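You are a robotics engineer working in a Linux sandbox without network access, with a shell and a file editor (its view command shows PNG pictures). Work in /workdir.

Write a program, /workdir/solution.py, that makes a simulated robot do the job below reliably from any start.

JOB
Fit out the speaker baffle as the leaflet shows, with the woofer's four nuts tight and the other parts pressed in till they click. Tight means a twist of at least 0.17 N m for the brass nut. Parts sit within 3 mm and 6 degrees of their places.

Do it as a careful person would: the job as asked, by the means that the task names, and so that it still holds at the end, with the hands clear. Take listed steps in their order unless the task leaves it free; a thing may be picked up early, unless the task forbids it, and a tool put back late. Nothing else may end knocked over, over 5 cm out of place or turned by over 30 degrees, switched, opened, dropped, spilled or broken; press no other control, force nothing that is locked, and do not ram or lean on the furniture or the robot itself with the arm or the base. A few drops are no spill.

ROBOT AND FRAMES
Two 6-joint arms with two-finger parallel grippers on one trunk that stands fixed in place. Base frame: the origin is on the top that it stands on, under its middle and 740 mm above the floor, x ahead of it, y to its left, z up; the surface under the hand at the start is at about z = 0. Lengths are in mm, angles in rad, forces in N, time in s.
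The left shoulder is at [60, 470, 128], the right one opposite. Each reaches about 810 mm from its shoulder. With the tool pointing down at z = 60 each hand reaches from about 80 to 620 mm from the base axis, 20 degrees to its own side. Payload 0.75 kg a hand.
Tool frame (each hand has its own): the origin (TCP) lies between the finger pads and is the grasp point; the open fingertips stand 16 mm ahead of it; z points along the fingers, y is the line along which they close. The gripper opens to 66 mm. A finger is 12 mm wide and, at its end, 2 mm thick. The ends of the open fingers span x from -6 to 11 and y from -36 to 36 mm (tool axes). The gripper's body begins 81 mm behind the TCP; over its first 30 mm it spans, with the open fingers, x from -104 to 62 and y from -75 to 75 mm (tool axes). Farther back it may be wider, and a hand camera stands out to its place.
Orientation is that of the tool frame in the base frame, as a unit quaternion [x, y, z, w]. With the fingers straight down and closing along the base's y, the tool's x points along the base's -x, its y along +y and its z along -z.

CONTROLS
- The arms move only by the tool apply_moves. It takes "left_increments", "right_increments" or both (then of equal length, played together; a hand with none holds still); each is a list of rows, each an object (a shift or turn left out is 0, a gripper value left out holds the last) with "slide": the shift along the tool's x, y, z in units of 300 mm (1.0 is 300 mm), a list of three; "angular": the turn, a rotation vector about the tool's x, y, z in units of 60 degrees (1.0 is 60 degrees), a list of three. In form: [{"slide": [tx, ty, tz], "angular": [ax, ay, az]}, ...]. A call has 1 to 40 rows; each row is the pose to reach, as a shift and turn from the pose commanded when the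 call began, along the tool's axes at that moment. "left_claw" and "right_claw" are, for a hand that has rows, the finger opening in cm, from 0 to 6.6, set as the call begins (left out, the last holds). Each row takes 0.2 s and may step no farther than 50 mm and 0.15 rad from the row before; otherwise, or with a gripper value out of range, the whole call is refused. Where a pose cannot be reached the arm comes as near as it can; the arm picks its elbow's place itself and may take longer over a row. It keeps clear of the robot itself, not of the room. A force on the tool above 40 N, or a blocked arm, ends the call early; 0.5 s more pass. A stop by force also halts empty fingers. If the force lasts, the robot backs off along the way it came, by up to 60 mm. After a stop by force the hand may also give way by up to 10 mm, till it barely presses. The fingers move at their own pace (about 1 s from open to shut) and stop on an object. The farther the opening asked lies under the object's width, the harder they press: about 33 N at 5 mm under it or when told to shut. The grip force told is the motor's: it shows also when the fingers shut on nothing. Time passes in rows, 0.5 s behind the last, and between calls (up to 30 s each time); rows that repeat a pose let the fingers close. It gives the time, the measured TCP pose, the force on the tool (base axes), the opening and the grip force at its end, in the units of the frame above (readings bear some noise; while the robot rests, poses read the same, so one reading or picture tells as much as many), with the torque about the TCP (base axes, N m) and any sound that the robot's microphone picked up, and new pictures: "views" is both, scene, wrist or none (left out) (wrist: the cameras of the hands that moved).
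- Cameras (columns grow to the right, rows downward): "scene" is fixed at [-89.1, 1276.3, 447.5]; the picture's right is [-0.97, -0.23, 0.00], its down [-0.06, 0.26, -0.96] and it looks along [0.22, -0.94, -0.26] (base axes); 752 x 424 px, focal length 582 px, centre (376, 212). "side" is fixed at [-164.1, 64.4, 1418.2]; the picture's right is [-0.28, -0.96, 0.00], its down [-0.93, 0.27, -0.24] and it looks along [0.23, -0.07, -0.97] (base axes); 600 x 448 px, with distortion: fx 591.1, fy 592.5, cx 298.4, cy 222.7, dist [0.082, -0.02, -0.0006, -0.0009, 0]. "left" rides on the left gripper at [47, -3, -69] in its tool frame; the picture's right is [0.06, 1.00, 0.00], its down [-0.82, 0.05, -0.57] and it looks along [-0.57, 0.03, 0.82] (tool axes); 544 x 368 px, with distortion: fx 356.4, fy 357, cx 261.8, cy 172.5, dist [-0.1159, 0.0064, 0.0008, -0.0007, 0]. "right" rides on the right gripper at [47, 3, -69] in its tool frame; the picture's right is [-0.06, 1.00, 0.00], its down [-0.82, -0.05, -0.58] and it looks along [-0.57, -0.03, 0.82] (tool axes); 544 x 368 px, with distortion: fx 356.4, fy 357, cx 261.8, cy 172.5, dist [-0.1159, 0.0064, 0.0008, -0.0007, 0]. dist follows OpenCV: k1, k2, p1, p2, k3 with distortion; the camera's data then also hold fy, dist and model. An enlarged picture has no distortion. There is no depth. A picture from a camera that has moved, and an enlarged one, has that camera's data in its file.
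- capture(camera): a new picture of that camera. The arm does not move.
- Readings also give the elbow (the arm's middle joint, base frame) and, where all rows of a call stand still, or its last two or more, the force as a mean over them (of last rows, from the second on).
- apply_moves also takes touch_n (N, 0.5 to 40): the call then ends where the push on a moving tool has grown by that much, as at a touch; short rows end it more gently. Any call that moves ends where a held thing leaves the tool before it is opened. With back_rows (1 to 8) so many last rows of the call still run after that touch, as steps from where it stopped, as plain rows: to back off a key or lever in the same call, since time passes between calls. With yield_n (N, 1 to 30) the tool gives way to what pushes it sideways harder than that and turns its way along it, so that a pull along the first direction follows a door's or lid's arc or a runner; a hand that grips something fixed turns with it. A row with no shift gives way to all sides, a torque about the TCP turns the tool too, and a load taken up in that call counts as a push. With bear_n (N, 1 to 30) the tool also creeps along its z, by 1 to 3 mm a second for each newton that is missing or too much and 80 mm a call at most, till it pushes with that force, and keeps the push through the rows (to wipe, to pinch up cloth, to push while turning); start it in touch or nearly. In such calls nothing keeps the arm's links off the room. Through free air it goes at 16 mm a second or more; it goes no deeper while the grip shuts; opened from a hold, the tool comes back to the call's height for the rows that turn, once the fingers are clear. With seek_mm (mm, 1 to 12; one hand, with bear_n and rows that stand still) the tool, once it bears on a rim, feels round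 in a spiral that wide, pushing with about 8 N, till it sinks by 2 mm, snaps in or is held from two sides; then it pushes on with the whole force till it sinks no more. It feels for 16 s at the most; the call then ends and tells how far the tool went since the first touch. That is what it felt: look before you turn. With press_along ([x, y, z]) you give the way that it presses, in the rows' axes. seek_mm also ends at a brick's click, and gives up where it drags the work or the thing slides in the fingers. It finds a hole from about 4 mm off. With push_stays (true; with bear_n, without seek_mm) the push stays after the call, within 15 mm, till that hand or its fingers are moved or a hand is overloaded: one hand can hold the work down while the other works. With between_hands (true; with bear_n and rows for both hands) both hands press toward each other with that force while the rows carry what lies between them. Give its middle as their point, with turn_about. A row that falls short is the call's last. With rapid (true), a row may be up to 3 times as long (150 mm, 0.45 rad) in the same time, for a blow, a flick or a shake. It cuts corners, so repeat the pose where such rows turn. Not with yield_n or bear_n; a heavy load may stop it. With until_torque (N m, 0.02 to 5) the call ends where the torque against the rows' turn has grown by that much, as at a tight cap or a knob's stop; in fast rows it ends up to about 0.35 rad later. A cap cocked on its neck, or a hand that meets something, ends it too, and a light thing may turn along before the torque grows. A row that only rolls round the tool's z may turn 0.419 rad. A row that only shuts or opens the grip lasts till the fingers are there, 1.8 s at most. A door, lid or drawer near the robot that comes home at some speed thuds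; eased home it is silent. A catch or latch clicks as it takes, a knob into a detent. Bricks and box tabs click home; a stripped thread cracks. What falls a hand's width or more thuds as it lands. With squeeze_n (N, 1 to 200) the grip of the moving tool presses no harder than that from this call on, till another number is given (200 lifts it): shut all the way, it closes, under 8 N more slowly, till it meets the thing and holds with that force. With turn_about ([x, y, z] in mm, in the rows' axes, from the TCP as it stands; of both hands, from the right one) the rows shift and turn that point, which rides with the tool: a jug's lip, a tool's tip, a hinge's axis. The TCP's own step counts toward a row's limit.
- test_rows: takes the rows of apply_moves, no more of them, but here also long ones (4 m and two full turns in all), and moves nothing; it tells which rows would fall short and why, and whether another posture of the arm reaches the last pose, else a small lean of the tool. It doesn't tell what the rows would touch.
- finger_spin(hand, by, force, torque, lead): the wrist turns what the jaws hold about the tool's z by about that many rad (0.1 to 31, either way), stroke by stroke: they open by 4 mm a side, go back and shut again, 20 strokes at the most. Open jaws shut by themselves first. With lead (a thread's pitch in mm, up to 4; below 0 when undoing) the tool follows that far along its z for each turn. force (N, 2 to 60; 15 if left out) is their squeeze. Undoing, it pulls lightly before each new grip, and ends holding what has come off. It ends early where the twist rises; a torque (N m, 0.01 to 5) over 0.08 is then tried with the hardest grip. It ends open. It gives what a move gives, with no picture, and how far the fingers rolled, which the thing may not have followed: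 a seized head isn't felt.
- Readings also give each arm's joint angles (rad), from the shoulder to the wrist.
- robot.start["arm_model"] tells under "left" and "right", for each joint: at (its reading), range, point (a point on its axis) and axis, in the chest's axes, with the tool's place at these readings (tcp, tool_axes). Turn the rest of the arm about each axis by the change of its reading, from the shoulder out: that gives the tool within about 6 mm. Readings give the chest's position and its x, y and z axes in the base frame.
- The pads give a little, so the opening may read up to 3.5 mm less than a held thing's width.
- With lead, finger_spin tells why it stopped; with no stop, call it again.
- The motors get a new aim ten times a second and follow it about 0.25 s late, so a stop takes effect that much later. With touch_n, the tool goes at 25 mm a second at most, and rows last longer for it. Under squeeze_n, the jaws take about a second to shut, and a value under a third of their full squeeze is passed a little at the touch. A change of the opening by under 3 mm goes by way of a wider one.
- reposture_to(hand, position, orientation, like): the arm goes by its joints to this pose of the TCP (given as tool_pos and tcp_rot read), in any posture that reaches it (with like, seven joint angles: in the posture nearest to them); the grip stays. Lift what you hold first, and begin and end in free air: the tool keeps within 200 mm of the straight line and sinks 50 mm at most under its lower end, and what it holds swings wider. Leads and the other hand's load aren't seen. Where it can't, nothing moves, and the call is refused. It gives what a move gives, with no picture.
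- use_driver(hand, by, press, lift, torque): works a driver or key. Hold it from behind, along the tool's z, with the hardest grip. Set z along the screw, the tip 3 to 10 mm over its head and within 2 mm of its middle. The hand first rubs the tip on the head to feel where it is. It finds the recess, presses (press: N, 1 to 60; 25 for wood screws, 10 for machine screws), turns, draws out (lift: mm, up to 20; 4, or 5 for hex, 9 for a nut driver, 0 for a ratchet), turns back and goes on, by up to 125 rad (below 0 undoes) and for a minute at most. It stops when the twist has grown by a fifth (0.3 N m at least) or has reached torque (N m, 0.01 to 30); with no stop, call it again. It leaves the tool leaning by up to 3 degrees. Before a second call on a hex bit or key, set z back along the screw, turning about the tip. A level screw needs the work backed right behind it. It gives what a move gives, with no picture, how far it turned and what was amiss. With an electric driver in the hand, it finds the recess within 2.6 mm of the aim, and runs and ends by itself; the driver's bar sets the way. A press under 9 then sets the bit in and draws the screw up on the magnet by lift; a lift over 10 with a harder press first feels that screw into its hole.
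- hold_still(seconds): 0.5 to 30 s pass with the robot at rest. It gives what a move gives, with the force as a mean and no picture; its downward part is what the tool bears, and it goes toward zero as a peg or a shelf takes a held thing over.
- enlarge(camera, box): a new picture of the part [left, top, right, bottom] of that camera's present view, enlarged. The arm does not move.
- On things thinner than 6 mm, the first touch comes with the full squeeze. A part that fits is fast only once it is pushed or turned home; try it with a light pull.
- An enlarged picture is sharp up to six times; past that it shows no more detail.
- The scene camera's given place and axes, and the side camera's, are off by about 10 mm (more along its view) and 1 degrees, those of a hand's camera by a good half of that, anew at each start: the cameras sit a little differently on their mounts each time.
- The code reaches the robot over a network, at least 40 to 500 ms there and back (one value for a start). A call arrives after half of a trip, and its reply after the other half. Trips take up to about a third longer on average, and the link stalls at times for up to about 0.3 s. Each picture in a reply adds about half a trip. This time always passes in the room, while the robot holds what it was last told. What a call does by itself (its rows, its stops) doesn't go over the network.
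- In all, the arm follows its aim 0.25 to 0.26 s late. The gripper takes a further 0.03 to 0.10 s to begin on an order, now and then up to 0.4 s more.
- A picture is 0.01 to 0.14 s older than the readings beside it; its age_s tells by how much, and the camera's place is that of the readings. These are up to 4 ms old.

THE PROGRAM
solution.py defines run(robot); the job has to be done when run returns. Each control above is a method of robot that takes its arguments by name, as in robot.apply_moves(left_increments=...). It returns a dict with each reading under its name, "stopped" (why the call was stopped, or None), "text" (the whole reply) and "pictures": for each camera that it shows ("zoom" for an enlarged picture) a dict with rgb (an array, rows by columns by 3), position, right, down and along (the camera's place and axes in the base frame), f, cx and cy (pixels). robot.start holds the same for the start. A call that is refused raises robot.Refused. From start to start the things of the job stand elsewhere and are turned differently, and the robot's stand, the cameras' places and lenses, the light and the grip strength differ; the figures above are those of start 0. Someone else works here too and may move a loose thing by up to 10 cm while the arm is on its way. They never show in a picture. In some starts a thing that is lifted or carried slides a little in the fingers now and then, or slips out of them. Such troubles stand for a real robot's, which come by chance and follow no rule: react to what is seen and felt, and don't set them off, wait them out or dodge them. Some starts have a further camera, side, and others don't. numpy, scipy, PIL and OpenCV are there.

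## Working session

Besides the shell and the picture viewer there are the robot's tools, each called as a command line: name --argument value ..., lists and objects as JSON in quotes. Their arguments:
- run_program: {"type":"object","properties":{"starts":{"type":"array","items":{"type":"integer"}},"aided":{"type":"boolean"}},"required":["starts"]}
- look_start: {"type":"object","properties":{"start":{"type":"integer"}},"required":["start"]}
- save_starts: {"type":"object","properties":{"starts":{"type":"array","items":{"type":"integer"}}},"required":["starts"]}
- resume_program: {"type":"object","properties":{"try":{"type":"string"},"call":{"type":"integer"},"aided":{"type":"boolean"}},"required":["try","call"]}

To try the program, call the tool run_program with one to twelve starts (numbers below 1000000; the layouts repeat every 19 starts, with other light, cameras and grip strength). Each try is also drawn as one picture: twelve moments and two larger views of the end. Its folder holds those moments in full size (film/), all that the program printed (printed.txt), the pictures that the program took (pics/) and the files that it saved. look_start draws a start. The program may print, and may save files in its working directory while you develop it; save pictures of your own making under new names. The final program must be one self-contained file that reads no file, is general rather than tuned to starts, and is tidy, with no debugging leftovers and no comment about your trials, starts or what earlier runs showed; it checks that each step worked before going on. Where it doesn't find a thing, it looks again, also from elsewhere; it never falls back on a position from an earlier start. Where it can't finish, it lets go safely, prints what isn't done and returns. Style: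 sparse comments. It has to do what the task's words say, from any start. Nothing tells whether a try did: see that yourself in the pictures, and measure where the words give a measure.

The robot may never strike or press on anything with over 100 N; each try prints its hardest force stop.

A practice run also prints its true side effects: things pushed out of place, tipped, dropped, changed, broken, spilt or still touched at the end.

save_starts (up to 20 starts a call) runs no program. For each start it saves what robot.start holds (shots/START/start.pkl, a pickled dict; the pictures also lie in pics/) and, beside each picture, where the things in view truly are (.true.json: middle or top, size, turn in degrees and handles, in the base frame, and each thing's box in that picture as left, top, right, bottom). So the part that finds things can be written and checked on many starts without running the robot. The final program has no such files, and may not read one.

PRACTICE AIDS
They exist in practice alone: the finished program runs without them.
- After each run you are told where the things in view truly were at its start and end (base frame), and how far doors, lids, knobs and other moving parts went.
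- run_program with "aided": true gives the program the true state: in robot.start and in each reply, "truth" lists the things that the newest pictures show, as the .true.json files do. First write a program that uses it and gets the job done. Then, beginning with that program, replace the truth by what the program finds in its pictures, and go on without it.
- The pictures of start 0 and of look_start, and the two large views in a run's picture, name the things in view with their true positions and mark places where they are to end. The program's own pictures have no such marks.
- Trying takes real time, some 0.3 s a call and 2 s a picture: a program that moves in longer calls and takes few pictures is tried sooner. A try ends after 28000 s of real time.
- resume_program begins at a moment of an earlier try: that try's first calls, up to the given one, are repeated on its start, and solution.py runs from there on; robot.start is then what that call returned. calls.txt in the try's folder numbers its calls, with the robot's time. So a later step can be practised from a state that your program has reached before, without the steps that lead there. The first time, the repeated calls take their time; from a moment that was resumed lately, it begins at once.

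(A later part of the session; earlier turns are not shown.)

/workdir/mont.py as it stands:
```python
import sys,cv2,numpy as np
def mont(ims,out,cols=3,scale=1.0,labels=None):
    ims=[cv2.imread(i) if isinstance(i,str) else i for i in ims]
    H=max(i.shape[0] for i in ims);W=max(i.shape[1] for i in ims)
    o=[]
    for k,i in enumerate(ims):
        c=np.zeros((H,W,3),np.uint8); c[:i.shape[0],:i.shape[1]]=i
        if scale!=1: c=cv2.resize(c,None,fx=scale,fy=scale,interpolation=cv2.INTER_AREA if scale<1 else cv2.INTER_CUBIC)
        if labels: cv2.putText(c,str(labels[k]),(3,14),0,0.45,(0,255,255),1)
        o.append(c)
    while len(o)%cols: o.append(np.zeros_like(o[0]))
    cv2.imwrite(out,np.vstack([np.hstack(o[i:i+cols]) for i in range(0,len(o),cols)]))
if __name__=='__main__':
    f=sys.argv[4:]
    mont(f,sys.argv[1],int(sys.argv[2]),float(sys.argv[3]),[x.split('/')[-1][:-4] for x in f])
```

```bash
cd /workdir && cat src/f_arm.py src/g_bench.py
```

```text
TIP, OPEN = 15.7, 66.0
DOWN = np.diag([-1.0, 1.0, -1.0])
HOUSING = [(x, y, z) for x, z in ((-106, -95), (-118, -118), (-85, -105), (-60, -112), (-85, -140)) for y in (-24, 0, 24)]
BODY = np.array(HOUSING + [(x, y, z) for x, z in ((50, -72), (62, -85), (50, -98)) for y in (-12, 12)]
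                + [(x, y, z) for x in (-35, 0, 28) for y in (-75, -40, 0, 40, 75) for z in (-81, -105)], float)


class Setback(Exception):
    """A step went wrong and is to be tried anew."""


def aim(yaw, lean=0.0):
    """A tool orientation: a lean above zero lifts the camera's side."""
    return spin(UP * yaw) @ DOWN @ spin(EY * lean)


def finger_points(opening, side, depths, margin=0.0):
    return np.array([(x, side * y, TIP + margin - d) for d in depths
                     for x in (-1 - 0.37 * d - margin, 3, 8.8 + 0.2 * d + margin)
                     for y in (opening / 2 + 0.06 * d - margin, opening / 2 + 1.9 + 0.44 * d + margin)])


@functools.cache
def gripper_points(opening):
    depths = (0, 4, 9, 15, 22, 30, 40, 52, 65)
    return np.vstack([finger_points(opening, -1, depths), finger_points(opening, 1, depths), BODY])


def finger_shape(opening):
    shape = Shape()
    for side in (-1, 1):
        y = opening / 2 - 0.1
        near, far, outer = vec(8.8, y, TIP), vec(-1, y, TIP), vec(8.8, y + 1.9, TIP)
        for a, b in ((near, far), (far, far + vec(-13, 3.5, -35)), (outer, outer + vec(4.4, 9.7, -22))):
            shape.line((a + (b - a) * 0.1) * (1, side, 1), (a + (b - a) * 0.9) * (1, side, 1), 1.2)
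    return shape


class Arm:
    """Moves one arm by its true, calibrated tool pose."""

    SLACK = vec(3.2, 14, 8, 2.2, 4.5, 3.2) * 1e-3
    # Errors: base shift (3), joint offsets (6), sag of elbow and wrist, camera shift (3) and turn (3).
    TYPICAL = np.r_[np.zeros(9), 0.1 * DEG, 0.15 * DEG, np.zeros(6)]
    SPREAD = np.r_[1, 1, 1.5, vec(1, 0.5, 0.6, 2, 2, 2.5, 0.08, 0.25) * DEG, 5, 5, 6, np.full(3, 0.4 * DEG)]

    def __init__(self, robot, side):
        self.robot, self.side = robot, side
        self.linkage = Linkage(robot.start['arm_model'][side], vec(*robot.start['chest position']))
        self.errors, self.prior, self.trust = self.TYPICAL.copy(), self.TYPICAL.copy(), np.diag(self.SPREAD ** -2)
        self.lag, self.load, self.held, self.claw = np.zeros(6), None, None, OPEN
        self.read(robot.start)
        self.lens = picture = robot.start['pictures'][side]
        axes = Rotation.from_matrix(np.column_stack([picture['right'], picture['down'], picture['along']]))
        self.mount = self.linkage.forward(self.q).inv() @ Pose(axes.as_matrix(), picture['position'])

    def read(self, reply):
        self.q = np.array(reply[self.side + '_joint angles'])[Linkage.JOINTS] * self.linkage.signs
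        finer = self.linkage.inverse(Pose(self.linkage.forward(self.q).R, reply[self.side + '_tool_pos']))
        if finer is not None and np.abs(finer - self.q).max() < 0.01:
            self.q = finer
        self.force = np.array(reply[self.side + '_contact_force'])
        self.opening = reply[self.side + '_grip_width']

    def bend(self, q, errors):
        elbow, wrist, axes, tool = self.linkage.links(q)
        hand = (wrist + tool.p) / 2
        moments = [np.cross(0.4 * (wrist - elbow) + hand - elbow, -UP), np.cross(hand - wrist, -UP)]
        torques = 9.81e-3 * vec(0, 0, moments[0] @ axes[2], moments[1] @ axes[3], moments[1] @ axes[4], 0)
        return errors[3:9] + torques * errors[[9, 9, 9, 10, 10, 10]]

    def tool_at(self, q, errors=None):
        errors = self.errors if errors is None else errors
        return self.linkage.forward(q + self.bend(q, errors)).shifted(errors[:3])

    def camera_at(self, q, errors=None):
        errors = self.errors if errors is None else errors
        return self.tool_at(q, errors) @ self.mount.nudged(errors[11:])

    @property
    def tool(self):
        return self.tool_at(self.q)

    @property
    def eye(self):
        return self.mount.nudged(self.errors[11:])

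    def solve(self, tool, margin=0.0):
        q = self.linkage.inverse(tool.shifted(-self.errors[:3]), margin)
        return None if q is None else q - self.bend(q, self.errors)

    def reaches(self, tool):
        """Whether the arm gets there with some play left, and clear of itself."""
        tool = tool.shifted(-self.errors[:3])
        q = self.linkage.inverse(tool, 0.1)
        if q is None or q[4] < 0.25 or q[2] - self.linkage.crank < 0.25 or abs(q[3]) > 1.5:
            return False
        elbow, wrist, _, _ = self.linkage.links(q)
        points = tool @ BODY
        for a, b in ((self.linkage.shoulder, elbow), (elbow, wrist)):
            nearest = a + np.outer(np.clip((points - a) @ (b - a) / norm(b - a) ** 2, 0, 1), b - a)
            if np.linalg.norm(points - nearest, axis=1).min() < 55:
                return False
        return True

    def call(self, control, **args):
        reply = getattr(self.robot, control)(**args)
        self.read(reply)
        return reply

    def rows(self, rows, claw=None, **args):
        args[self.side + '_increments'] = [{'slide': (row.p / 300).tolist(), 'angular': (rotvec_of(row.R) / (60 * DEG)).tolist()}
                                           for row in rows]
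        if claw is not None:
            self.claw = min(claw, OPEN)
            args[self.side + '_claw'] = self.claw / 10
        return self.call('apply_moves', **args)

    def play(self, path, rest=0, touching=False, **args):
        """Runs through joint readings, leading each joint by its dead band."""
        start, q, lag = self.q, self.q, self.lag
        back, rows = self.linkage.forward(q + lag).inv(), []
        for goal in path:
            moves = np.abs(goal - q) > 0.0008
            lag, q = np.where(moves, np.sign(goal - q) * self.SLACK, lag), np.where(moves, goal, q)
            rows.append(back @ self.linkage.forward(q + lag))
        reply = self.rows(rows + rows[-1:] * rest, **args)
        self.lag = q + lag - self.q
        if reply['stopped']:
            self.lag = np.zeros(6)
        elif not touching:
            self.lag = np.where(np.abs(self.q - start) > 0.0025, lag, np.clip(self.lag, -self.SLACK, self.SLACK))
        return reply

    def joints(self, tool):
        q = self.solve(tool)
        if q is None:
            raise Setback('the %s hand cannot reach there' % self.side)
        return q

    def route(self, start, goal, stride):
        """Joint readings along a straight line."""
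        step = goal.minus(start)
        n = math.ceil(max(norm(step[:3]) / stride, norm(step[3:]) / 0.1, 1))
        return [self.joints(start.nudged(step * i / n)) for i in range(1, n + 1)]

    def follow(self, path, rest=1, **args):
        steps = []
        for a, b in zip([self.q] + path, path):
            step = self.linkage.forward(b).minus(self.linkage.forward(a))
            n = math.ceil(max(norm(step[:3]) / 40, norm(step[3:]) / 0.125, 1))
            steps += [a + (b - a) * i / n for i in range(1, n + 1)]
        for i in range(0, len(steps), 36):
            reply = self.play(steps[i:i + 36], rest if i + 36 >= len(steps) else 0, **args)
            if reply['stopped']:
                raise Setback('the %s hand was stopped: %s' % (self.side, reply['stopped']))

    def line(self, goal, stride=20, **args):
        self.follow(self.route(self.tool, goal, stride), **args)

    def settle(self, goal, within=1.2):
        for _ in range(4):
            miss = goal.minus(self.tool)
            if norm(miss[:3] * (1, 1, 0.5)) < within and norm(miss[3:]) < 0.012:
                return
            self.line(goal, 8)

    def lowest(self, tool):
        points = gripper_points(OPEN)
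        if self.load:
            points = np.vstack([points, self.held @ self.load.kind.shape.points[::3]])
        return (tool @ points)[:, 2].min()

    def raised(self, tool, level):
        """The pose lifted to clear that level, and drawn in as far as the reach asks."""
        tool = tool.shifted(UP * max(0, level - self.lowest(tool)))
        inward = unit((self.linkage.shoulder - tool.p) * (1, 1, 0))
        for pull in range(0, 120, 5):
            q = self.solve(tool.shifted(inward * pull))
            if q is not None and q[2] - self.linkage.crank > 0.15:
                return tool.shifted(inward * pull)
        return tool

    def travel(self, goal, level, **args):
        """Rises, crosses at that level and comes down."""
        start = self.tool
        if norm(goal.minus(start)[:2]) < 25 and norm(goal.minus(start)[3:]) < 0.2:
            return self.line(goal, **args)
        a, b = self.raised(start, level), self.raised(goal, level)
        path = self.route(start, a, 25) if a.p[2] > start.p[2] + 1 else []
        qa, qb = self.joints(a), self.joints(b)
        way = [self.tool_at(qa + (qb - qa) * s) for s in np.linspace(0, 1, 11)]
        n = math.ceil(10 * max(max(norm(v.p - u.p) / 38, norm(v.minus(u)[3:]) / 0.12) for u, v in zip(way, way[1:])))
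        for s in np.arange(1, n + 1) / n:
            q = qa + (qb - qa) * s
            higher = self.solve(self.raised(self.tool_at(q), level))
            path.append(q if higher is None else higher)
        self.follow(path + (self.route(b, goal, 22) if b.p[2] > goal.p[2] + 1 else []), **args)

    def roll(self, by, stride, claw=None, wait=0, **args):
        """Turns the last joint alone."""
        n = math.ceil(abs(by) / stride)
        return self.rows([Pose()] * wait + [Pose(spin(UP * by * i / n)) for i in range(1, n + 1)], claw, **args)

    def press(self, force, seconds):
        reply = self.rows([Pose()] * round(seconds * 5), bear_n=force, press_along=(-UP @ self.linkage.forward(self.q).R).tolist())
        self.lag = np.zeros(6)
        return reply

    def grip(self, opening):
        return self.rows([Pose()], opening)

    def view(self, picture, q=None):
        q = self.q if q is None else q
        view = View(picture, self.camera_at(q))
        for side in (-1, 1):
            view.cover(self.tool_at(q) @ finger_points(self.opening, side, np.arange(0, 65, 8), 0.8))
        trace(self, view, q)
        return view

    def look(self, points=None):
        """A new picture, enlarged to the given points."""
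        if points is not None:
            whole = View(self.lens, self.camera_at(self.q))
            pixels = np.clip(whole.pixels(points), 0, whole.size)
            size = whole.size * np.clip((np.ptp(pixels, axis=0) / whole.size).max(), 0.2, 1)
            if size[0] < 0.7 * whole.size[0]:
                corner = np.clip((pixels.min(0) + pixels.max(0) - size) / 2, 0, whole.size - size)
                reply = self.robot.enlarge(camera=self.side, box=np.r_[corner, corner + size].round().astype(int).tolist())
                return self.view(reply['pictures']['zoom'])
        return self.view(self.robot.capture(camera=self.side)['pictures'][self.side])

    def viewpoint(self, point, R, distance, rise=6 * DEG):
        """The tool pose from which the camera sees the point a little above the fingers."""
        return Pose(R, point - R @ (self.eye @ (vec(0, -math.sin(rise), math.cos(rise)) * distance)))

    def find_fingers(self, pictures):
        """Tells from the open fingers' outline how the camera sits."""
        view = View(dict(self.lens, rgb=np.mean([p['rgb'] for p in pictures], axis=0)), self.mount)
        shape = finger_shape(OPEN)
        shade = cv2.GaussianBlur(np.log(view.rgb.max(2).astype(np.float32) + 8), (0, 0), 2)
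        shifts = np.array(list(itertools.product(np.arange(-15, 16, 1.5), np.arange(-12, 13, 1.5), np.arange(-18, 19, 2))))
        pixels = view.pixels(shape.points)
        across = (view.pixels(shape.points + shape.tangents) - pixels)[:, ::-1] * (1, -1)
        middles = view.pixels(vec(3, 36, TIP - 10) * np.c_[np.ones(len(pixels)), np.sign(shape.points[:, 1]), np.ones(len(pixels))])
        across *= 4 * np.sign(((pixels - middles) * across).sum(1, keepdims=True)) / np.linalg.norm(across, axis=1, keepdims=True)
        pixels = view.pixels(shape.points + shifts[:, None])
        contrast = np.clip(view.sample(shade, pixels + across) - view.sample(shade, pixels - across), -1, 0.7).mean(1)
        trust = trust_of(self.SPREAD[11:14], self.SPREAD[14:] / DEG)
        fit = view.fit([(shape, Pose())], Pose(p=shifts[contrast.argmax()]), (8, 5, 3, 3), trust, prior=Pose())
        lever = np.eye(6)
        lever[:3, 3:] = np.cross(self.mount.p, np.eye(3)).T
        self.prior[11:] = self.errors[11:] = (fit.pose.inv() @ self.mount).minus(self.mount)
        self.trust[11:, 11:] = trust + lever.T @ np.linalg.inv(np.linalg.inv(fit.info + trust) + np.linalg.inv(trust_of(0.4, 0.3))) @ lever


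Sight = namedtuple('Sight', 'arm q seen weight')


def sight_of(arm, q, view, fit):
    """A measure of the baffle's pose relative to the camera, for the calibration."""
    spread = np.linalg.inv(fit.info + trust_of(50, 20)) * 2 + np.linalg.inv(trust_of(0.5, 0.1))
    return Sight(arm, q, view.pose.inv() @ fit.pose, np.linalg.cholesky(np.linalg.inv(spread)).T)


def calibrate(arms, sights, guess):
    """Finds the arms' errors from sights of the resting baffle, and its pose."""
    roots = [np.linalg.cholesky(arm.trust).T for arm in arms]

    def misfit(x):
        errors = dict(zip(arms, x[3:].reshape(len(arms), -1)))
        place = flat(x[0], x[1], BOARD_TOP, x[2])
        return np.concatenate([root @ (errors[arm] - arm.prior) for arm, root in zip(arms, roots)]
                              + [s.weight @ (s.arm.camera_at(s.q, errors[s.arm]) @ s.seen).minus(place) for s in sights])

    x = np.concatenate([guess.p[:2], [guess.yaw]] + [arm.errors for arm in arms])
    scale = np.concatenate([[5, 5, 0.02]] + [Arm.SPREAD] * len(arms))
    for loss in ('linear', 'soft_l1'):
        x = optimize.least_squares(misfit, x, x_scale=scale, loss=loss, f_scale=2, max_nfev=12).x
    for arm, errors in zip(arms, x[3:].reshape(len(arms), -1)):
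        arm.errors = errors
    return flat(x[0], x[1], BOARD_TOP, x[2])


def attitudes(kind, step=20):
    """Orientations that cover every way in which the part may lie."""
    found = []
    for tilt in np.linspace(0, math.pi, round(180 / step / 2) * 2 + 1):
        for heading in np.linspace(0, 2 * math.pi, max(1, round(360 / step * math.sin(tilt))), endpoint=False):
            tipped = spin(vec(math.cos(heading), math.sin(heading), 0) * tilt)
            found += [tipped @ spin(UP * turn) for turn in np.arange(0, (kind.period or 0.1) - 0.01, step * DEG)]
    return found


def resting(kind, R, x, y, ground):
    """The pose with that orientation whose middle lies over x, y."""
    middle = R[:, 2] * kind.height / 2
    return Pose(R, (x - middle[0], y - middle[1], ground - (kind.shape.points @ R[2]).min()))


def untwisted(kind, pose):
    """The same pose of a round part, with its y axis level."""
    if kind.period:
        return pose
    return Pose(spin(UP * math.atan2(pose.axis[1], pose.axis[0])) @ spin(EY * pose.tilt), pose.p)


class Bench:
    """What is known of the things on the bench."""

    def __init__(self, arms):
        self.parts, self.board, self.baffle, self.margin = [], None, None, 30
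        self.fixtures = Shape().rod(55, 0, 400, (-10, 0))
        for arm in arms:
            self.fixtures.rod(100, 0, 9, arm.linkage.shoulder[:2]).rod(65, 0, 170, arm.linkage.shoulder[:2])

    @property
    def things(self):
        return self.parts + [thing for thing in (self.baffle, self.board) if thing]

    @property
    def fitted(self):
        return [part for part in self.parts if part.seat]

    def carrier(self, slot):
        return next(thing for thing in self.fitted + [self.baffle] if thing.kind is slot.carrier)

    def move_baffle(self, pose):
        self.baffle.pose = pose
        for part in self.fitted:
            part.pose = pose @ part.seat

    def around(self, point, reach, skip=()):
        return [thing for thing in self.things
                if thing not in skip and norm((thing.middle - point)[:2]) < thing.kind.radius + reach]

    def screens(self, point, skip):
        return [(thing.kind.shape, thing.pose) for thing in self.around(point, 200, [self.board, *skip])]

    def ground(self, point):
        """The height of the surface under a point."""
        for thing, half, top in ((self.baffle, (160, 95), BOARD_TOP + PANEL), (self.board, (380, 125), BOARD_TOP)):
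            if thing and (np.abs(thing.pose.inv() @ point)[:2] < half).all():
                return top
        return 0.0

    def behind(self, points):
        """How far points lie beyond the board's far edge, where the leaflet and the tubs stand."""
        if not self.board:
            return np.full(len(points), -1e3)
        return (points - self.board.pose.p) @ self.board.pose.R[:, 1] * np.sign(self.board.pose.R[0, 1]) - 125

    def room(self, points, skip=None):
        """The least gap between these points and anything else."""
        slope = self.margin + 0.7 * points[:, 2] - self.behind(points)
        gaps = [points[:, 2].min(), self.fixtures.distance(points).min(), 0.8 * slope.min()]
        for thing in self.around(points[0], 170, [skip]):
            gaps.append(thing.kind.shape.distance(thing.pose.inv() @ points).min())
        return min(gaps)

    def note_margin(self):
        """The leaflet leans back from behind the farthest part."""
        self.margin = max([30] + [self.behind(part.bounds(6)).max() for part in self.parts])

    def level(self, a, b, skip):
        """A height at which a hand or its load passes over everything between two points."""
        near = {thing for s in np.linspace(0, 1, 8) for thing in self.around(a + (b - a) * s, 170, [skip])}
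        return max([45] + [thing.bounds(0)[:, 2].max() for thing in near]) + 25

    def spots(self, thing):
        """Free, flat places where a part can be set down."""
        size = max(thing.kind.radius, thing.kind.height / 2)
        ring = np.array([(math.cos(a), math.sin(a), 0) for a in np.arange(12) * math.pi / 6] + [(0, 0, 0)])
        for x, y in itertools.product(range(110, 440, 20), range(-560, 561, 20)):
            grounds = {self.ground(point) for point in vec(x, y, 0) + ring * (size + 10)}
            if grounds in ({0.0}, {BOARD_TOP}):
                spot = vec(x, y, min(grounds))
                if self.room(spot + ring * (size + 25) + UP * 12, thing) > 2:
                    yield spot


Plan = namedtuple('Plan', 'cost arm grasp width goal final')
LEANS = (0, -12, 12, -24, 24, -40, 40, -50, 50, -65, 65, -90, 90, -128, 128, -140, 140, 180)


class Planner:
    """Chooses the arm and grasp for a part, and whether it goes straight to its slot or is first set down."""

    def __init__(self, bench, arms):
        self.bench, self.arms, self.failed = bench, arms, []

    def effort(self, arm, tool, opening, skip):
        if tool.axis[2] > -0.45 or not (arm.reaches(tool) and arm.reaches(tool.shifted(UP * 30 - tool.axis * 30))):
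            return math.inf
        points = tool @ gripper_points(min(opening, OPEN))
        room = self.bench.room(points, skip)
        if room < 0.5:
            return math.inf
        q = arm.solve(tool)
        repeats = sum(norm(tool.minus(other) * (1, 1, 1, 60, 60, 60)) < 25 for other in self.failed)
        overhang = max(0, self.bench.behind(points).max() + 15) / 60
        return 3 / min(room, 8) + overhang + 0.2 * abs(q[5]) + 0.3 * abs(q[3]) + 0.3 / q[2] + 1.5 * repeats

    def grasp(self, thing, turn, lean):
        """The tool's pose in the part's frame."""
        kind, R = thing.kind, aim(turn * DEG, lean * DEG)
        if abs(lean) <= 24:
            bite = min(kind.height - kind.tips - abs(lean) * 0.1, 24) / 2
            return Pose(R, UP * (kind.tips + abs(lean) * 0.1 + bite) - R @ vec(2, 0, TIP - bite))
        grasp = Pose(R, UP * (kind.height * 1.2 + kind.tips) / 2.2 - R @ vec(3, 0, TIP - min(kind.height * 0.35, 9)))
        lowest = (thing.pose @ grasp @ finger_points(0, 1, [0]))[:, 2].min()
        return grasp.shifted(thing.pose.R[2] * max(0, thing.bounds(0)[:, 2].min() + 2 - lowest))

    def picks(self, thing):
        """The best pick of each family that leads to the same choice of placings."""
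        best = {}
        for (turn, width), lean in itertools.product(thing.kind.grips, LEANS):
            grasp = self.grasp(thing, turn, lean)
            tool = thing.pose @ grasp
            if abs(tool.R[2, 1]) > (0.55 if abs(lean) <= 24 else 0.12) or (width == 12 and abs(lean) > 12):
                continue
            for arm in self.arms:
                cost = self.effort(arm, tool, width + 14, thing) + min(abs(lean), 36) / 15 + (width == 40)
                family = arm, lean, round(turn % ((thing.kind.period or DEG) / DEG))
                if cost < best.get(family, (math.inf,))[0]:
                    best[family] = cost, arm, grasp, width, lean
        return sorted(best.values(), key=lambda pick: pick[0])

    def placing(self, pick, thing, poses, final):
        cost, arm, grasp, width, _ = pick
        return min((Plan(cost + self.effort(arm, pose @ grasp, width + 8, thing), arm, grasp, width, goal, final)
                    for pose, goal in poses), key=lambda plan: plan.cost)

    def plan(self, thing, slot):
        kind, carrier = thing.kind, self.bench.carrier(slot)
        self.bench.note_margin()
        picks = self.picks(thing)
        turns = np.arange(0, 2 * math.pi - 0.01, kind.period or 15 * DEG)
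        places = [(carrier.pose @ place, place) for place in (slot.place @ flat(0, 0, 0, turn) for turn in turns)]
        direct = [self.placing(pick, thing, places, True) for pick in picks if abs(pick[4]) <= (0 if kind is NUT else 24)]
        if direct and min(plan.cost for plan in direct) < math.inf:
            return min(direct, key=lambda plan: plan.cost)
        return self.relay(thing, picks, places)

    def relay(self, thing, picks, places):
        """Stands the part up, or else lays it down, within reach of an arm that can fit it."""
        kind = thing.kind
        ease = {arm: min(self.placing((0, arm, self.grasp(thing, turn, lean), width, lean), thing, places, True).cost + abs(lean)
                         for turn, width in kind.grips[:2] for lean in (0, -12, 12)) for arm in self.arms}
        finisher = min(ease, key=ease.get)
        target = places[0][0].p
        spots = [spot for spot in self.bench.spots(thing)
                 if 220 < norm((spot - finisher.linkage.shoulder)[:2]) < 545]
        spots.sort(key=lambda spot: norm(spot - thing.middle) + 0.7 * norm(spot - target) + 2 * max(0, spot[0] - target[0] + 60))
        for standing in (True, False):
            plans = []
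            for pick in [pick for pick in picks if (abs(pick[4]) <= 50) == standing][:4]:
                _, arm, grasp, _, lean = pick
                tipped = np.eye(3) if standing else spin(grasp.R[:, 1] * -np.sign(lean) * math.pi / 2)
                near = [spot for spot in spots if norm((spot - arm.linkage.shoulder)[:2]) < 560]
                for rank, spot in enumerate(near[:120:8]):
                    poses = [resting(kind, spin(UP * yaw) @ tipped, *spot) for yaw in np.arange(12) * 30 * DEG]
                    if not standing:
                        poses = [pose for pose in poses if self.raisable(arm, thing, pose)]
                    if poses:
                        plan = self.placing(pick, thing, zip(poses, poses), False)
                        plans.append(plan._replace(cost=plan.cost + 0.1 * rank))
                        if plan.cost < pick[0] + 1.3:
                            break
            if plans and min(plan.cost for plan in plans) < math.inf:
                return min(plans, key=lambda plan: plan.cost)
        return None

    def raisable(self, arm, thing, pose):
        """Whether a part laid down like this can be stood up from there."""
        laid = Thing(thing.kind, untwisted(thing.kind, pose))
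        for turn, width in thing.kind.grips:
            tool = laid.pose @ self.grasp(laid, turn, -50)
            if abs(tool.R[2, 1]) < 0.12 and self.effort(arm, tool, width + 14, thing) < 3.5:
                return True
        return False
```

```bash
cd /workdir && cat src/h_job.py; cat exp/dev_tail.py
```

```text
class Job:
    def __init__(self, robot):
        self.robot = robot
        self.arms = [Arm(robot, side) for side in ('left', 'right')]
        self.bench = Bench(self.arms)
        self.planner = Planner(self.bench, self.arms)
        self.busy = set(self.arms)

    def park(self, arm):
        arm.travel(Pose(aim(0, 20 * DEG), arm.linkage.shoulder * (1, 1, 0) + (210, 0, 250)), 130, claw=OPEN)
        self.busy.discard(arm)

    def go(self, arm, goal, **args):
        for other in self.busy - {arm}:
            self.park(other)
        self.busy.add(arm)
        level = self.bench.level(arm.tool.p, goal.p, arm.load) if self.bench.parts else 130
        arm.travel(goal, level, rest=2, **args)

    def outlook(self, arm, point, distance, like=None, slant=20 * DEG):
        """The best tool pose from which to see a point."""
        choices = []
        for yaw, lean in itertools.product(np.arange(-180, 180, 20) * DEG, np.arange(-36, 37, 12) * DEG):
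            choices.append(aim(yaw, lean))
        found = []
        for R in choices + ([like] if like is not None else []):
            tool = arm.viewpoint(point, R, distance, 12 * DEG)
            steep = angle_between(tool @ arm.eye.p - point, UP)
            if steep < 50 * DEG and arm.reaches(tool):
                turn = abs(arm.solve(tool)[5]) * 0.2 if like is None else norm(rotvec_of(R @ like.T)) * 0.5
                found.append((abs(steep - slant) + turn, tool))
        for _, tool in sorted(found, key=lambda f: f[0]):
            if self.bench.room(tool @ gripper_points(OPEN)) > 12:
                return tool
        return None

    def recognise(self, view, thing, reach):
        """The part's pose near where it is thought to be, whichever way it lies."""
        kind, middle = thing.kind, thing.middle
        others = self.bench.screens(middle, [thing])
        turns = attitudes(kind) if kind.radius < 50 else [spin(UP * a * DEG) @ thing.pose.R for a in range(-6, 7, 3)]
        turns = hint(thing, turns)
        poses = view.slide(kind.shape, [resting(kind, R, *middle[:2], self.bench.ground(middle)) for R in turns], reach)
        fits = [view.fit(kind.alone, pose, (14, 9, 6, 4), trust_of(8, 12), others) for pose in poses[:6]]
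        fit = max(fits, key=lambda f: (f.share - 0.3) * f.count)
        if fit.pose.tilt < 4 * DEG:
            level = flat(*fit.pose.p, fit.pose.yaw)
            fit = view.fit(kind.alone, level, (4, 4), trust_of(3, (0.3, 0.3, 3)), others)
        log(' recognise', kind.name, 'moved', Thing(kind, fit.pose).middle - middle, 'foot', fit.pose.p, 'tilt', fit.pose.tilt / DEG, fit.share, fit.count)
        draw(view, [(kind.alone, fit.pose, others)], 'see' + kind.name)
        return fit

    def inspect(self, thing, arm, like=None):
        view_from = self.outlook(arm, thing.middle, 125 + 1.5 * max(thing.kind.radius, thing.kind.height / 2), like)
        if view_from is None:
            raise Setback('no view of the %s' % thing.kind.name)
        self.go(arm, view_from, claw=OPEN)
        fit = self.recognise(arm.look(thing.bounds(16)), thing, 18)
        if fit.share < 0.45:
            raise Setback('the %s is not where it was' % thing.kind.name)
        thing.pose = untwisted(thing.kind, fit.pose)

    def pick(self, thing, plan):
        arm, kind = plan.arm, thing.kind
        tool = thing.pose @ plan.grasp
        above = ((thing.pose @ kind.shape.points - tool.p) @ -tool.axis).max() + TIP + 10
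        start = tool.shifted(-tool.axis * above)
        self.go(arm, start, claw=plan.width + 14)
        view = arm.look(thing.bounds(8))
        fit = view.fit(kind.alone, thing.pose, (12, 8, 5), trust_of(1.5, 1.5), self.bench.screens(thing.middle, [thing]))
        log(' before grasp', fit.pose.minus(thing.pose) * (1, 1, 1, 57, 57, 57), fit.share, fit.count)
        draw(view, [(kind.alone, fit.pose, ())], 'pre' + kind.name)
        if fit.count > 20 and fit.share < 0.35:
            raise Setback('the %s has moved' % kind.name)
        tool = tool.shifted(Thing(kind, fit.pose).middle - thing.middle)
        thing.pose = fit.pose
        arm.settle(tool.shifted(-tool.axis * above), 2.5)
        arm.line(tool, 7)
        arm.settle(tool, 1.5)
        arm.grip(0)
        log(' gripped', arm.opening, 'of', plan.width, tool.minus(arm.tool)[:3])
        if abs(arm.opening - plan.width + 1) > 4:
            raise Setback('the fingers missed the %s' % kind.name)
        held = arm.tool.inv() @ thing.pose
        middle = held @ (UP * kind.height / 2)
        closing = held.R @ plan.grasp.R[:, 1] if kind.period else unit(EY - held.axis * held.axis[1])
        R = swing(closing, EY) @ held.R
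        arm.load, arm.held = thing, Pose(R, middle * (1, 0, 1) - R[:, 2] * kind.height / 2)
        arm.line(arm.tool.shifted(UP * 18), 8, rest=0)

    def check_load(self, arm, view):
        kind = arm.load.kind
        fit = view.fit(kind.alone, arm.tool @ arm.held, (14, 8, 5, 4), trust_of(2, (2, 2, 3 if kind.period else 0.01)))
        log(' in hand', (arm.tool.inv() @ fit.pose).minus(arm.held) * (1, 1, 1, 57, 57, 57), (arm.tool.inv() @ fit.pose).p, fit.share, fit.count)
        arm.load.pose, arm.held = fit.pose, arm.tool.inv() @ fit.pose

    def release(self, arm, opening):
        thing = arm.load
        if thing:
            thing.pose = untwisted(thing.kind, arm.tool @ arm.held)
        arm.grip(opening)
        arm.load = None
        arm.line(arm.tool.shifted(-arm.tool.axis * 45), 15, rest=0)

    def set_down(self, plan):
        arm = plan.arm
        self.go(arm, (plan.goal @ arm.held.inv()).shifted(UP * 20))
        self.check_load(arm, arm.look())
        goal = plan.goal @ arm.held.inv()
        arm.line(goal.shifted(-UP * 2), 5, touching=True)
        log(' set down', arm.tool.minus(goal) * (1, 1, 1, 57, 57, 57), arm.force)
        self.release(arm, plan.width + 12)

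    def sight_carrier(self, view, slot, load):
        """Updates the baffle's pose so that it is exact at the slot."""
        bench, carrier = self.bench, self.bench.carrier(slot)
        point = carrier.pose @ slot.place.p
        pieces = BAFFLE.alone + [(part.kind.shape, part.seat) for part in bench.fitted if part.kind is not NUT]
        others = bench.screens(point, [bench.baffle] + [part for part in bench.fitted if part.kind is not NUT])
        rough = view.fit(pieces, bench.baffle.pose, (16, 10, 6, 4), trust_of((4, 4, 1.5), (0.4, 0.4, 1)), others)
        bench.move_baffle(rough.pose)
        others = bench.screens(point, [carrier])
        fit = view.fit(carrier.kind.alone, carrier.pose, (4, 3), trust_of((0.7, 0.7, 0.3), (0.1, 0.1, 0.3)), others)
        exact = fit.pose @ slot.place.p
        level = flat(0, 0, 0, (fit.pose @ (carrier.seat or Pose()).inv()).yaw)
        bench.move_baffle(level.shifted(exact - level @ (carrier.seat or Pose()) @ slot.place.p))
        log(' carrier', exact - point, rough.share, rough.count, fit.share, fit.count)
        draw(view, [(carrier.kind.alone, fit.pose, others)] + ([(load.kind.alone, load.pose, ())] if load else []), 'hover' + slot.kind.name)
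        return rough

    def insert(self, slot, plan):
        arm, kind = plan.arm, slot.kind
        thing, carrier = arm.load, self.bench.carrier(slot)
        planned = (carrier.pose @ plan.goal @ plan.grasp).R

        def goal(height):
            place = (carrier.pose @ plan.goal).shifted(UP * height)
            if kind.period:
                return place @ arm.held.inv()
            R = swing(planned @ arm.held.axis, UP) @ planned
            return Pose(R, place.p - R @ arm.held.p)

        def offset():
            return (arm.tool @ arm.held).p - (carrier.pose @ plan.goal).p

        self.go(arm, goal(slot.travel + 30))
        for attempt in range(5):
            view = arm.look()
            self.check_load(arm, view)
            self.sight_carrier(view, slot, thing)
            arm.line(goal(slot.travel + 4), 8)
            if attempt == 0:
                continue
            arm.settle(goal(slot.travel + 3.5), 0.8)
            log(' hover', offset(), arm.force)
            arm.line(goal(slot.travel - 7), 2.5, touching=True, rest=2)
            log(' lowered', offset(), arm.force)
            if offset()[2] > slot.travel - 2:
                low = goal(slot.travel - 5)
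                arm.follow([arm.joints(low.shifted(vec(math.cos(a), math.sin(a), 0) * min(a * 0.4, 4))) for a in np.arange(1, 20) * 0.9]
                           + [arm.joints(low)], touching=True)
                log(' wiggled', offset(), arm.force)
            if offset()[2] < slot.travel - 2:
                break
        else:
            log(' NOT ENTERED')
        finish(self, arm, slot, offset, goal)
        thing.seat = (carrier.seat or Pose()) @ plan.goal
        self.release(arm, plan.width + 8)
        self.bench.move_baffle(self.bench.baffle.pose)
        verify(self, arm, thing, slot)

    def install(self, slot):
        seen = None
        for _ in range(8):
            loose = [part for part in self.bench.parts if part.kind is slot.kind and not part.seat]
            thing = seen or min(loose, key=lambda part: norm(part.middle - self.bench.carrier(slot).pose @ slot.place.p))
            plan = self.planner.plan(thing, slot) or Plan(0, min(self.arms, key=lambda arm: norm(arm.linkage.shoulder - thing.middle)), Pose(), 0, None, False)
            self.inspect(thing, plan.arm, (thing.pose @ plan.grasp).R if plan.goal else None)
            plan, seen = self.planner.plan(thing, slot), thing
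            if plan is None:
                raise Setback('no grasp for the %s' % slot.kind.name)
            log(slot.kind.name, plan.arm.side, 'final' if plan.final else 'relay', plan.cost, 'lean', (180 - plan.grasp.tilt / DEG), 'to', plan.goal.p, 'tilt', plan.goal.tilt / DEG, 't', now())
            self.pick(thing, plan)
            if plan.final:
                return self.insert(slot, plan)
            self.set_down(plan)

# ---------------- dev harness ----------------
import pickle, time as _time
np.set_printoptions(precision=1, suppress=True, linewidth=170)
_LOG = open('out.txt', 'w'); _REC = []; _TRUTH = {}
def log(*a): _LOG.write(' '.join(('%.2f' % x) if isinstance(x, float) else str(x) for x in a) + '\n'); _LOG.flush()
def dump(): pickle.dump(_REC, open('log.pkl', 'wb'))
class Spy:
    def __init__(s, robot): s._r = robot; s.start = robot.start; s.Refused = robot.Refused; s.truth = list(robot.start.get('truth') or []); s.rec('start', {}, robot.start)
    def rec(s, n, k, r):
        q = dict(r)
        if r.get('pictures'):
            q['pictures'] = {c: dict(p, rgb=cv2.imencode('.png', p['rgb'])[1]) for c, p in r['pictures'].items()}
            s.truth = r.get('truth') or []
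        _REC.append((n, {a: b for a, b in k.items()}, q))
    def __getattr__(s, n):
        def f(**k):
            r = getattr(s._r, n)(**k); s.rec(n, k, r); return r
        return f
def draw(view, items, name):
    im = view.rgb[:, :, ::-1].astype(np.uint8).copy(); m = view.blind > 0; im[m] = im[m] // 2 + np.uint8([50, 0, 50])
    for k, (pieces, pose, others) in enumerate(items):
        for x, y in view.edges(pieces, pose, others)[1]: cv2.circle(im, (int(x * 8), int(y * 8)), 7, [(0, 0, 255), (0, 255, 0), (255, 0, 255), (255, 255, 0)][k % 4], -1, cv2.LINE_AA, 3)
    cv2.imwrite('o_%03d_%s.jpg' % (len(_REC), name.replace(' ', '_')), im)

_VIEWS = []
def trace(arm, view, q): _VIEWS.append(dict(i=len(_REC) - 1, side=arm.side, q=q, R=view.pose.R, p=view.pose.p, errors=arm.errors.copy(), opening=arm.opening, load=arm.load and arm.load.kind.name))
def now(): return next(r['time'] for n, k, r in _REC[::-1] if 'time' in r)
def dump(): pickle.dump(_REC, open('log.pkl', 'wb')); pickle.dump(_VIEWS, open('views.pkl', 'wb'))
def txt(r): return ' | '.join(l for l in r['text'].split('\n') if not l.startswith(('left', 'right', 'chest', 'time', 'truth', 'stops so far'))).replace('; the commanded pose is now the measured one', ';=')[:300]
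```

```bash
cd /workdir && cat exp/e6.py; cat lib.py; cat tmp/fake.py; cat build.sh
```

```text
NAMES = {'speaker baffle': BAFFLE, 'speaker board': BOARD, **{s.kind.name: s.kind for s in LEAFLET}}
def true_thing(t):
    k = NAMES[t['name']]; R = spin(UP * t['yaw'] * DEG) @ spin(EX * (t['tilt'] if t['tilt'] > 60 else 0) * DEG)
    th = Thing(k, untwisted(k, Pose(R, np.array(t['centre']) - R[:, 2] * k.height / 2))); return th
def nearest_truth(thing):
    c = [t for t in ROBOT.truth if NAMES.get(t['name']) is thing.kind]
    return min(c, key=lambda t: norm(thing.middle - t['centre'])) if c else None
def hint(thing, turns):
    t = nearest_truth(thing)
    log(' truth', t and (t['centre'], t['tilt'], t['yaw']))
    return [R for R in turns if abs(Pose(R).tilt / DEG - t['tilt']) < 21] or turns if t else turns
def survey(s):
    shots = []
    for arm in s.arms:
        sg = 1 if arm.side == 'left' else -1; pics = []
        for heading, radius, lean in ((-80, 400, 12), (-48, 400, 12), (-16, 400, 12), (16, 400, 12), (85, 230, 30), (30, 230, 30), (-25, 230, 30), (-80, 230, 30)):
            a = heading * DEG * sg; R = aim(a, lean * DEG); cam = arm.linkage.shoulder * (1, 1, 0) + vec(radius * math.cos(a), radius * math.sin(a), 330)
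            s.go(arm, Pose(R, cam - R @ arm.eye.p)); pics.append((arm.q, s.robot.capture(camera=arm.side)['pictures'][arm.side]))
        c = []
        for yaw, lean, d in itertools.product(np.arange(0, 360, 30) * DEG, vec(-25, -5, 15, 35) * DEG, (240, 320)):
            T = arm.viewpoint(s.bench.baffle.pose @ vec(-10, 0, PANEL), aim(yaw, lean), d)
            if arm.reaches(T) and arm.lowest(T) > 110 and s.bench.room(T @ gripper_points(OPEN)) > 30 and abs(arm.solve(T)[5]) < 2.2: c.append((T, arm.solve(T)))
        pick = [min(c, key=lambda v: norm(v[1] - arm.q))]
        while len(pick) < 4: pick.append(max(c, key=lambda v: min(norm((v[1] - p[1]) * (2, 2, 2, 1, 1, .5)) for p in pick)))
        for T, q in sorted(pick, key=lambda v: v[1][5]):
            s.go(arm, T); pics.append((arm.q, s.robot.capture(camera=arm.side)['pictures'][arm.side]))
        arm.find_fingers([p for _, p in pics])
        for q, p in pics[:2] + pics[8:]:
            v = arm.view(p, q); B = s.bench.baffle.pose
            if not v.sees(v.pixels(B.p), 20): continue
            P = v.slide(BAFFLE.shape, [B.nudged(vec(0, 0, dz, 0, 0, a * DEG)) for a in range(-6, 7, 2) for dz in (-8, 0, 8)], 50, 2.5)
            f = max((v.fit(BAFFLE.alone, p_, (12, 8, 5, 3, 3), trust_of(30, 4)) for p_ in P[:3]), key=lambda f: f.share)
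            if f.share > 0.5 and f.count > 200: shots.append(sight_of(arm, q, v, f))
    t0 = s.bench.baffle.pose; s.bench.baffle.pose = calibrate(s.arms, shots, t0); log('baffle', len(shots), s.bench.baffle.pose.minus(t0) * (1, 1, 1, 57, 57, 57), now())
    for a in s.arms: log(a.side, a.errors[:3], a.errors[3:11] / DEG, a.errors[11:14], a.errors[14:] / DEG)
    _VIEWS.append({a.side: a.errors for a in s.arms})
def finish(s, arm, slot, offset, goal):
    def state(tag, r): log('  ', tag, 't', r['time'], offset(), 'F', arm.force, 'Mz', r[arm.side + '_moment'][2], 'w', arm.opening, r[arm.side + '_finger_force'], 'q5', arm.q[5], txt(r))
    if slot.kind is not NUT:
        arm.line(goal(-3), 3, touching=True); log('   pushed', offset(), arm.force)
        for F in (6, 12, 20, 30):
            r = arm.press(F, 2.4); state('press %d' % F, r)
            if 'click' in r['text']: break
        return
    arm.line(goal(-3), 3, touching=True); log('   pushed', offset(), arm.force)
    nth = sum(p.kind is NUT for p in s.bench.fitted); T = arm.tool
    free = [a for a in np.arange(-2.8, 2.81, .2) if arm.reaches(T @ flat(0, 0, 0, a - arm.q[5])) and s.bench.room(T @ flat(0, 0, 0, a - arm.q[5]) @ BODY) > 5]
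    lo, hi = min(free), max(free); log('   range', lo, hi, len(free))
    def peek():
        v = arm.look(); draw(v, [], 'spin'); t = nearest_truth(arm.load); b = nearest_truth(s.bench.baffle); log('    truth', t and (t['centre'], t['yaw'], t['tilt']), b and (b['centre'], b['yaw']))
    peek(); total = 0
    for i in range(9):
        q0 = arm.q[5]
        if hi - q0 > .3:
            r = arm.roll(hi - q0, 0.41, claw=0, wait=4 if i else 0, squeeze_n=(12, 20, 200, 12)[nth], until_torque=0.12); state('turn', r); total += arm.q[5] - q0
            if nth == 0: peek()
            if r['stopped']: break
        r = arm.roll(lo - arm.q[5], 0.41, claw=29, wait=2); state('back', r)
    log('   total', total); peek()
    for tq in (0.2, 0.3, 0.45, 0.7)[:2 + 2 * (nth == 3)]:
        if hi - arm.q[5] < 1.0: arm.roll(-2, 0.41, claw=29, wait=2)
        r = arm.roll(0.9, 0.04, claw=0, wait=5, squeeze_n=200, until_torque=tq); state('tight %.2f' % tq, r); peek()
        r = arm.roll(-0.15, 0.15, claw=29, wait=3); state('relax', r)
    arm.lag = np.zeros(6)
def verify(s, arm, thing, slot):
    T = arm.viewpoint(thing.middle, arm.tool.R, 125 + 1.5 * thing.kind.radius, 12 * DEG)
    if arm.reaches(T) and s.bench.room(T @ gripper_points(OPEN)) > 5: arm.line(T, claw=OPEN, rest=2)
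    v = arm.look(); s.sight_carrier(v, slot, None); t = nearest_truth(thing); b = nearest_truth(s.bench.baffle)
    f = v.fit(thing.kind.alone, thing.pose, (12, 8, 5, 3), trust_of(3, (2, 2, 2)), s.bench.screens(thing.middle, [thing]))
    log(' verify', thing.pose.inv() @ f.pose.p, f.pose.tilt / DEG, f.share, 'truth', t and (t['centre'], t['tilt'], t['yaw']), b and (b['centre'], b['yaw']))
def with_board(th):
    b = next(t for t in th if t.kind is BAFFLE); w = next(t for t in th if t.kind is WOOFER)
    return th if any(t.kind is BOARD for t in th) else th + [Thing(BOARD, flat(330 if b.pose.p[0] > 300 else 280, -220 if b.pose.p[1] < -200 else b.pose.p[1], 0, -90 * DEG))]
def run(robot):
    global ROBOT
    ROBOT = robot = Spy(robot); s = Job(robot)
    T = {t['name'] + str(t['centre']): t for t in robot.start['truth'] if t['name'] in NAMES}; th = with_board([true_thing(t) for t in T.values()])
    s.bench.baffle, s.bench.board = [next(t for t in th if t.kind is k) for k in (BAFFLE, BOARD)]; s.bench.board.pose.p[2] = 0
    try:
        survey(s); s.bench.parts = [t for t in th if t.kind not in (BAFFLE, BOARD)]
        first = round(s.bench.board.pose.p[1]) in FIRST
        for slot in LEAFLET[:5] if first else LEAFLET[5:]:
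            if now() > 520: break
            try: s.install(slot)
            except Exception as e:
                import traceback; log('FAILED', slot.kind.name, repr(e) if isinstance(e, Setback) else traceback.format_exc())
                for a in s.busy: a.grip(OPEN); a.load = None; a.line(a.raised(a.tool, 110))
        for a in list(s.busy): s.park(a)
    except Exception:
        import traceback; log(traceback.format_exc())
    dump()
FIRST = (180, -20, -170)
import glob,pickle,sys,os
for _f in sorted(glob.glob('/workdir/src/*.py')): exec(compile(open(_f).read(),_f,'exec'))
from mont import mont
np.set_printoptions(precision=2,suppress=True,linewidth=170)
def load(d):
    L=pickle.load(open(d+'/log.pkl','rb'))
    for n,k,r in L:
        for c,p in (r.get('pictures') or {}).items(): p['rgb']=cv2.imdecode(p['rgb'],1)
    return L
class Fake:
    def __init__(s,L): s.start=L[0][2]
def over(view, items, scale=1, gamma=1):
    im=(255*(view.rgb[:, :, ::-1]/255)**gamma).astype(np.uint8); m=view.blind>0; im[m]=im[m]//2+np.uint8([50,0,50]); im=cv2.resize(im,None,fx=scale,fy=scale)
    for k,(pieces,pose,others) in enumerate(items):
        for x,y in view.edges(pieces,pose,others)[1]: cv2.circle(im,(int(((x+.5)*scale-.5)*8),int(((y+.5)*scale-.5)*8)),7,[(0,0,255),(0,255,0),(255,0,255),(255,255,0)][k%4],-1,cv2.LINE_AA,3)
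    return im
"""Kinematic stand-in for the robot: catches coding errors and shows plans, offline."""
import sys,pickle,json,glob,os,time; import numpy as np
os.makedirs('/tmp/fk',exist_ok=True); 
src=open('/workdir/solution.py').read(); G={}; os.chdir('/tmp/fk'); exec(compile(src,'solution.py','exec'),G); globals().update({k:v for k,v in G.items() if not k.startswith('__')})
def mk(s):
    d=pickle.load(open(f'/workdir/shots/{s}/start.pkl','rb')); T={}
    for f in glob.glob(f'/workdir/shots/{s}/pics/*.true.json'):
        for t in json.load(open(f))['things']: T[t['name']+str(t['centre'])]=t
    d['truth']=list(T.values()); return d
class R:
    Refused=RuntimeError
    def __init__(s,n): s.start=mk(n)
for n in map(int,sys.argv[1:]):
    r=R(n); s=Job(r); th=with_board([true_thing(t) for t in r.start['truth'] if t['name'] in NAMES])
    s.bench.baffle,s.bench.board=[next(t for t in th if t.kind is k) for k in (BAFFLE,BOARD)]; s.bench.board.pose.p[2]=0; s.bench.parts=[t for t in th if t.kind not in (BAFFLE,BOARD)]
    out=[]; t0=time.time()
    for slot in LEAFLET:
        loose=[p for p in s.bench.parts if p.kind is slot.kind and not p.seat]
        if not loose: continue
        thing=min(loose,key=lambda p:norm(p.middle-s.bench.carrier(slot).pose@slot.place.p)); o=slot.kind.name[:1]+slot.kind.name.split()[-1][:2]+':'
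        for i in range(4):
            p=s.planner.plan(thing,slot)
            if os.environ.get('K')==slot.kind.name: print([(round(k[0],1),k[1].side,k[3],k[4]) for k in s.planner.picks(thing)],thing.pose.R.round(1),thing.pose.p)
            if p is None: o+='NONE'; break
            if s.outlook(p.arm,thing.middle,125+1.5*max(thing.kind.radius,thing.kind.height/2),(thing.pose@p.grasp).R) is None: o+='BLIND'
            o+=p.arm.side[0]+('%d'%round(180-p.grasp.tilt/DEG)).lstrip('0')+('' if p.cost<4.5 else '!')
            if p.final: break
            o+='(%d,%d)'%tuple(p.goal.p[:2]); thing.pose=untwisted(thing.kind,p.goal)
        thing.seat=(s.bench.carrier(slot).seat or Pose())@(p.goal if p and p.final else slot.place); s.bench.move_baffle(s.bench.baffle.pose); out.append(o)
    print(n,' '.join(out),'%.0fs'%(time.time()-t0))
#!/bin/bash
# build.sh [extra files]: solution.py = src/*.py + extras
cat src/*.py "$@" > solution.py && python3 -m py_compile solution.py && wc -l solution.py
```

```bash
cd /workdir; ls runs | tr '\n' ' '; ls runs/009_start12 | tr '\n' ' '; ls tmp | tr '\n' ' '; cat tools_m.py; cat mont.py
```

```text
002_start12 003_start12 004_start0 005_start0 005_start1 005_start16 005_start5 005_start7 006_start14 006_start2 007_start14 007_start6 008_start4 008_start6 009_start0 009_start1 009_start10 009_start11 009_start12 009_start15 009_start16 009_start18 009_start2 009_start3 009_start5 009_start7 calls.txt film film.png log.pkl o_054_seewoofer.jpg o_056_prewoofer.jpg o_061_hoverwoofer.jpg o_063_hoverwoofer.jpg o_076_hoverwoofer.jpg o_079_seebrass_nut.jpg o_081_prebrass_nut.jpg o_087_hoverbrass_nut.jpg o_089_hoverbrass_nut.jpg o_097_spin.jpg o_099_spin.jpg o_102_spin.jpg o_105_spin.jpg o_108_spin.jpg o_111_spin.jpg o_114_spin.jpg o_117_spin.jpg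 o_120_spin.jpg o_121_spin.jpg o_124_spin.jpg o_127_spin.jpg o_132_hoverbrass_nut.jpg o_135_seebrass_nut.jpg o_137_prebrass_nut.jpg o_144_hoverbrass_nut.jpg o_146_hoverbrass_nut.jpg o_154_spin.jpg o_160_spin.jpg o_162_spin.jpg o_165_spin.jpg o_170_hoverbrass_nut.jpg o_172_seebrass_nut.jpg o_174_prebrass_nut.jpg o_187_seebrass_nut.jpg o_189_prebrass_nut.jpg o_194_hoverbrass_nut.jpg o_196_hoverbrass_nut.jpg o_204_spin.jpg o_216_spin.jpg o_218_spin.jpg o_221_spin.jpg o_226_hoverbrass_nut.jpg o_229_seebrass_nut.jpg o_231_prebrass_nut.jpg o_245_seebrass_nut.jpg o_247_prebrass_nut.jpg o_252_hoverbrass_nut.jpg o_254_hoverbrass_nut.jpg o_260_spin.jpg o_276_spin.jpg o_278_spin.jpg o_281_spin.jpg o_284_spin.jpg o_287_spin.jpg o_292_hoverbrass_nut.jpg out.txt pics printed.txt solution.py views.pkl fake.py k.py k2.py leaf.png m.jpg m.png m2.png side0.png side1.png side2.png t1.py t10.py t11.py t2.py t3.py t4.py t5.py t6.py t7.py t8.py t9.py truth.txt v1.py v8.pkl import pickle,json,glob,cv2,numpy as np
def truth(s):
    out={}
    for c in ['side','scene','left','right']:
        try: t=json.load(open(f'shots/{s}/pics/000_{c}.true.json'))
        except: continue
        for th in t['things']:
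            out[(th['name'],tuple(th['centre']))]=th
    return list(out.values())
import sys,cv2,numpy as np
def mont(ims,out,cols=3,scale=1.0,labels=None):
    ims=[cv2.imread(i) if isinstance(i,str) else i for i in ims]
    H=max(i.shape[0] for i in ims);W=max(i.shape[1] for i in ims)
    o=[]
    for k,i in enumerate(ims):
        c=np.zeros((H,W,3),np.uint8); c[:i.shape[0],:i.shape[1]]=i
        if scale!=1: c=cv2.resize(c,None,fx=scale,fy=scale,interpolation=cv2.INTER_AREA if scale<1 else cv2.INTER_CUBIC)
        if labels: cv2.putText(c,str(labels[k]),(3,14),0,0.45,(0,255,255),1)
        o.append(c)
    while len(o)%cols: o.append(np.zeros_like(o[0]))
    cv2.imwrite(out,np.vstack([np.hstack(o[i:i+cols]) for i in range(0,len(o),cols)]))
if __name__=='__main__':
    f=sys.argv[4:]
    mont(f,sys.argv[1],int(sys.argv[2]),float(sys.argv[3]),[x.split('/')[-1][:-4] for x in f])
```

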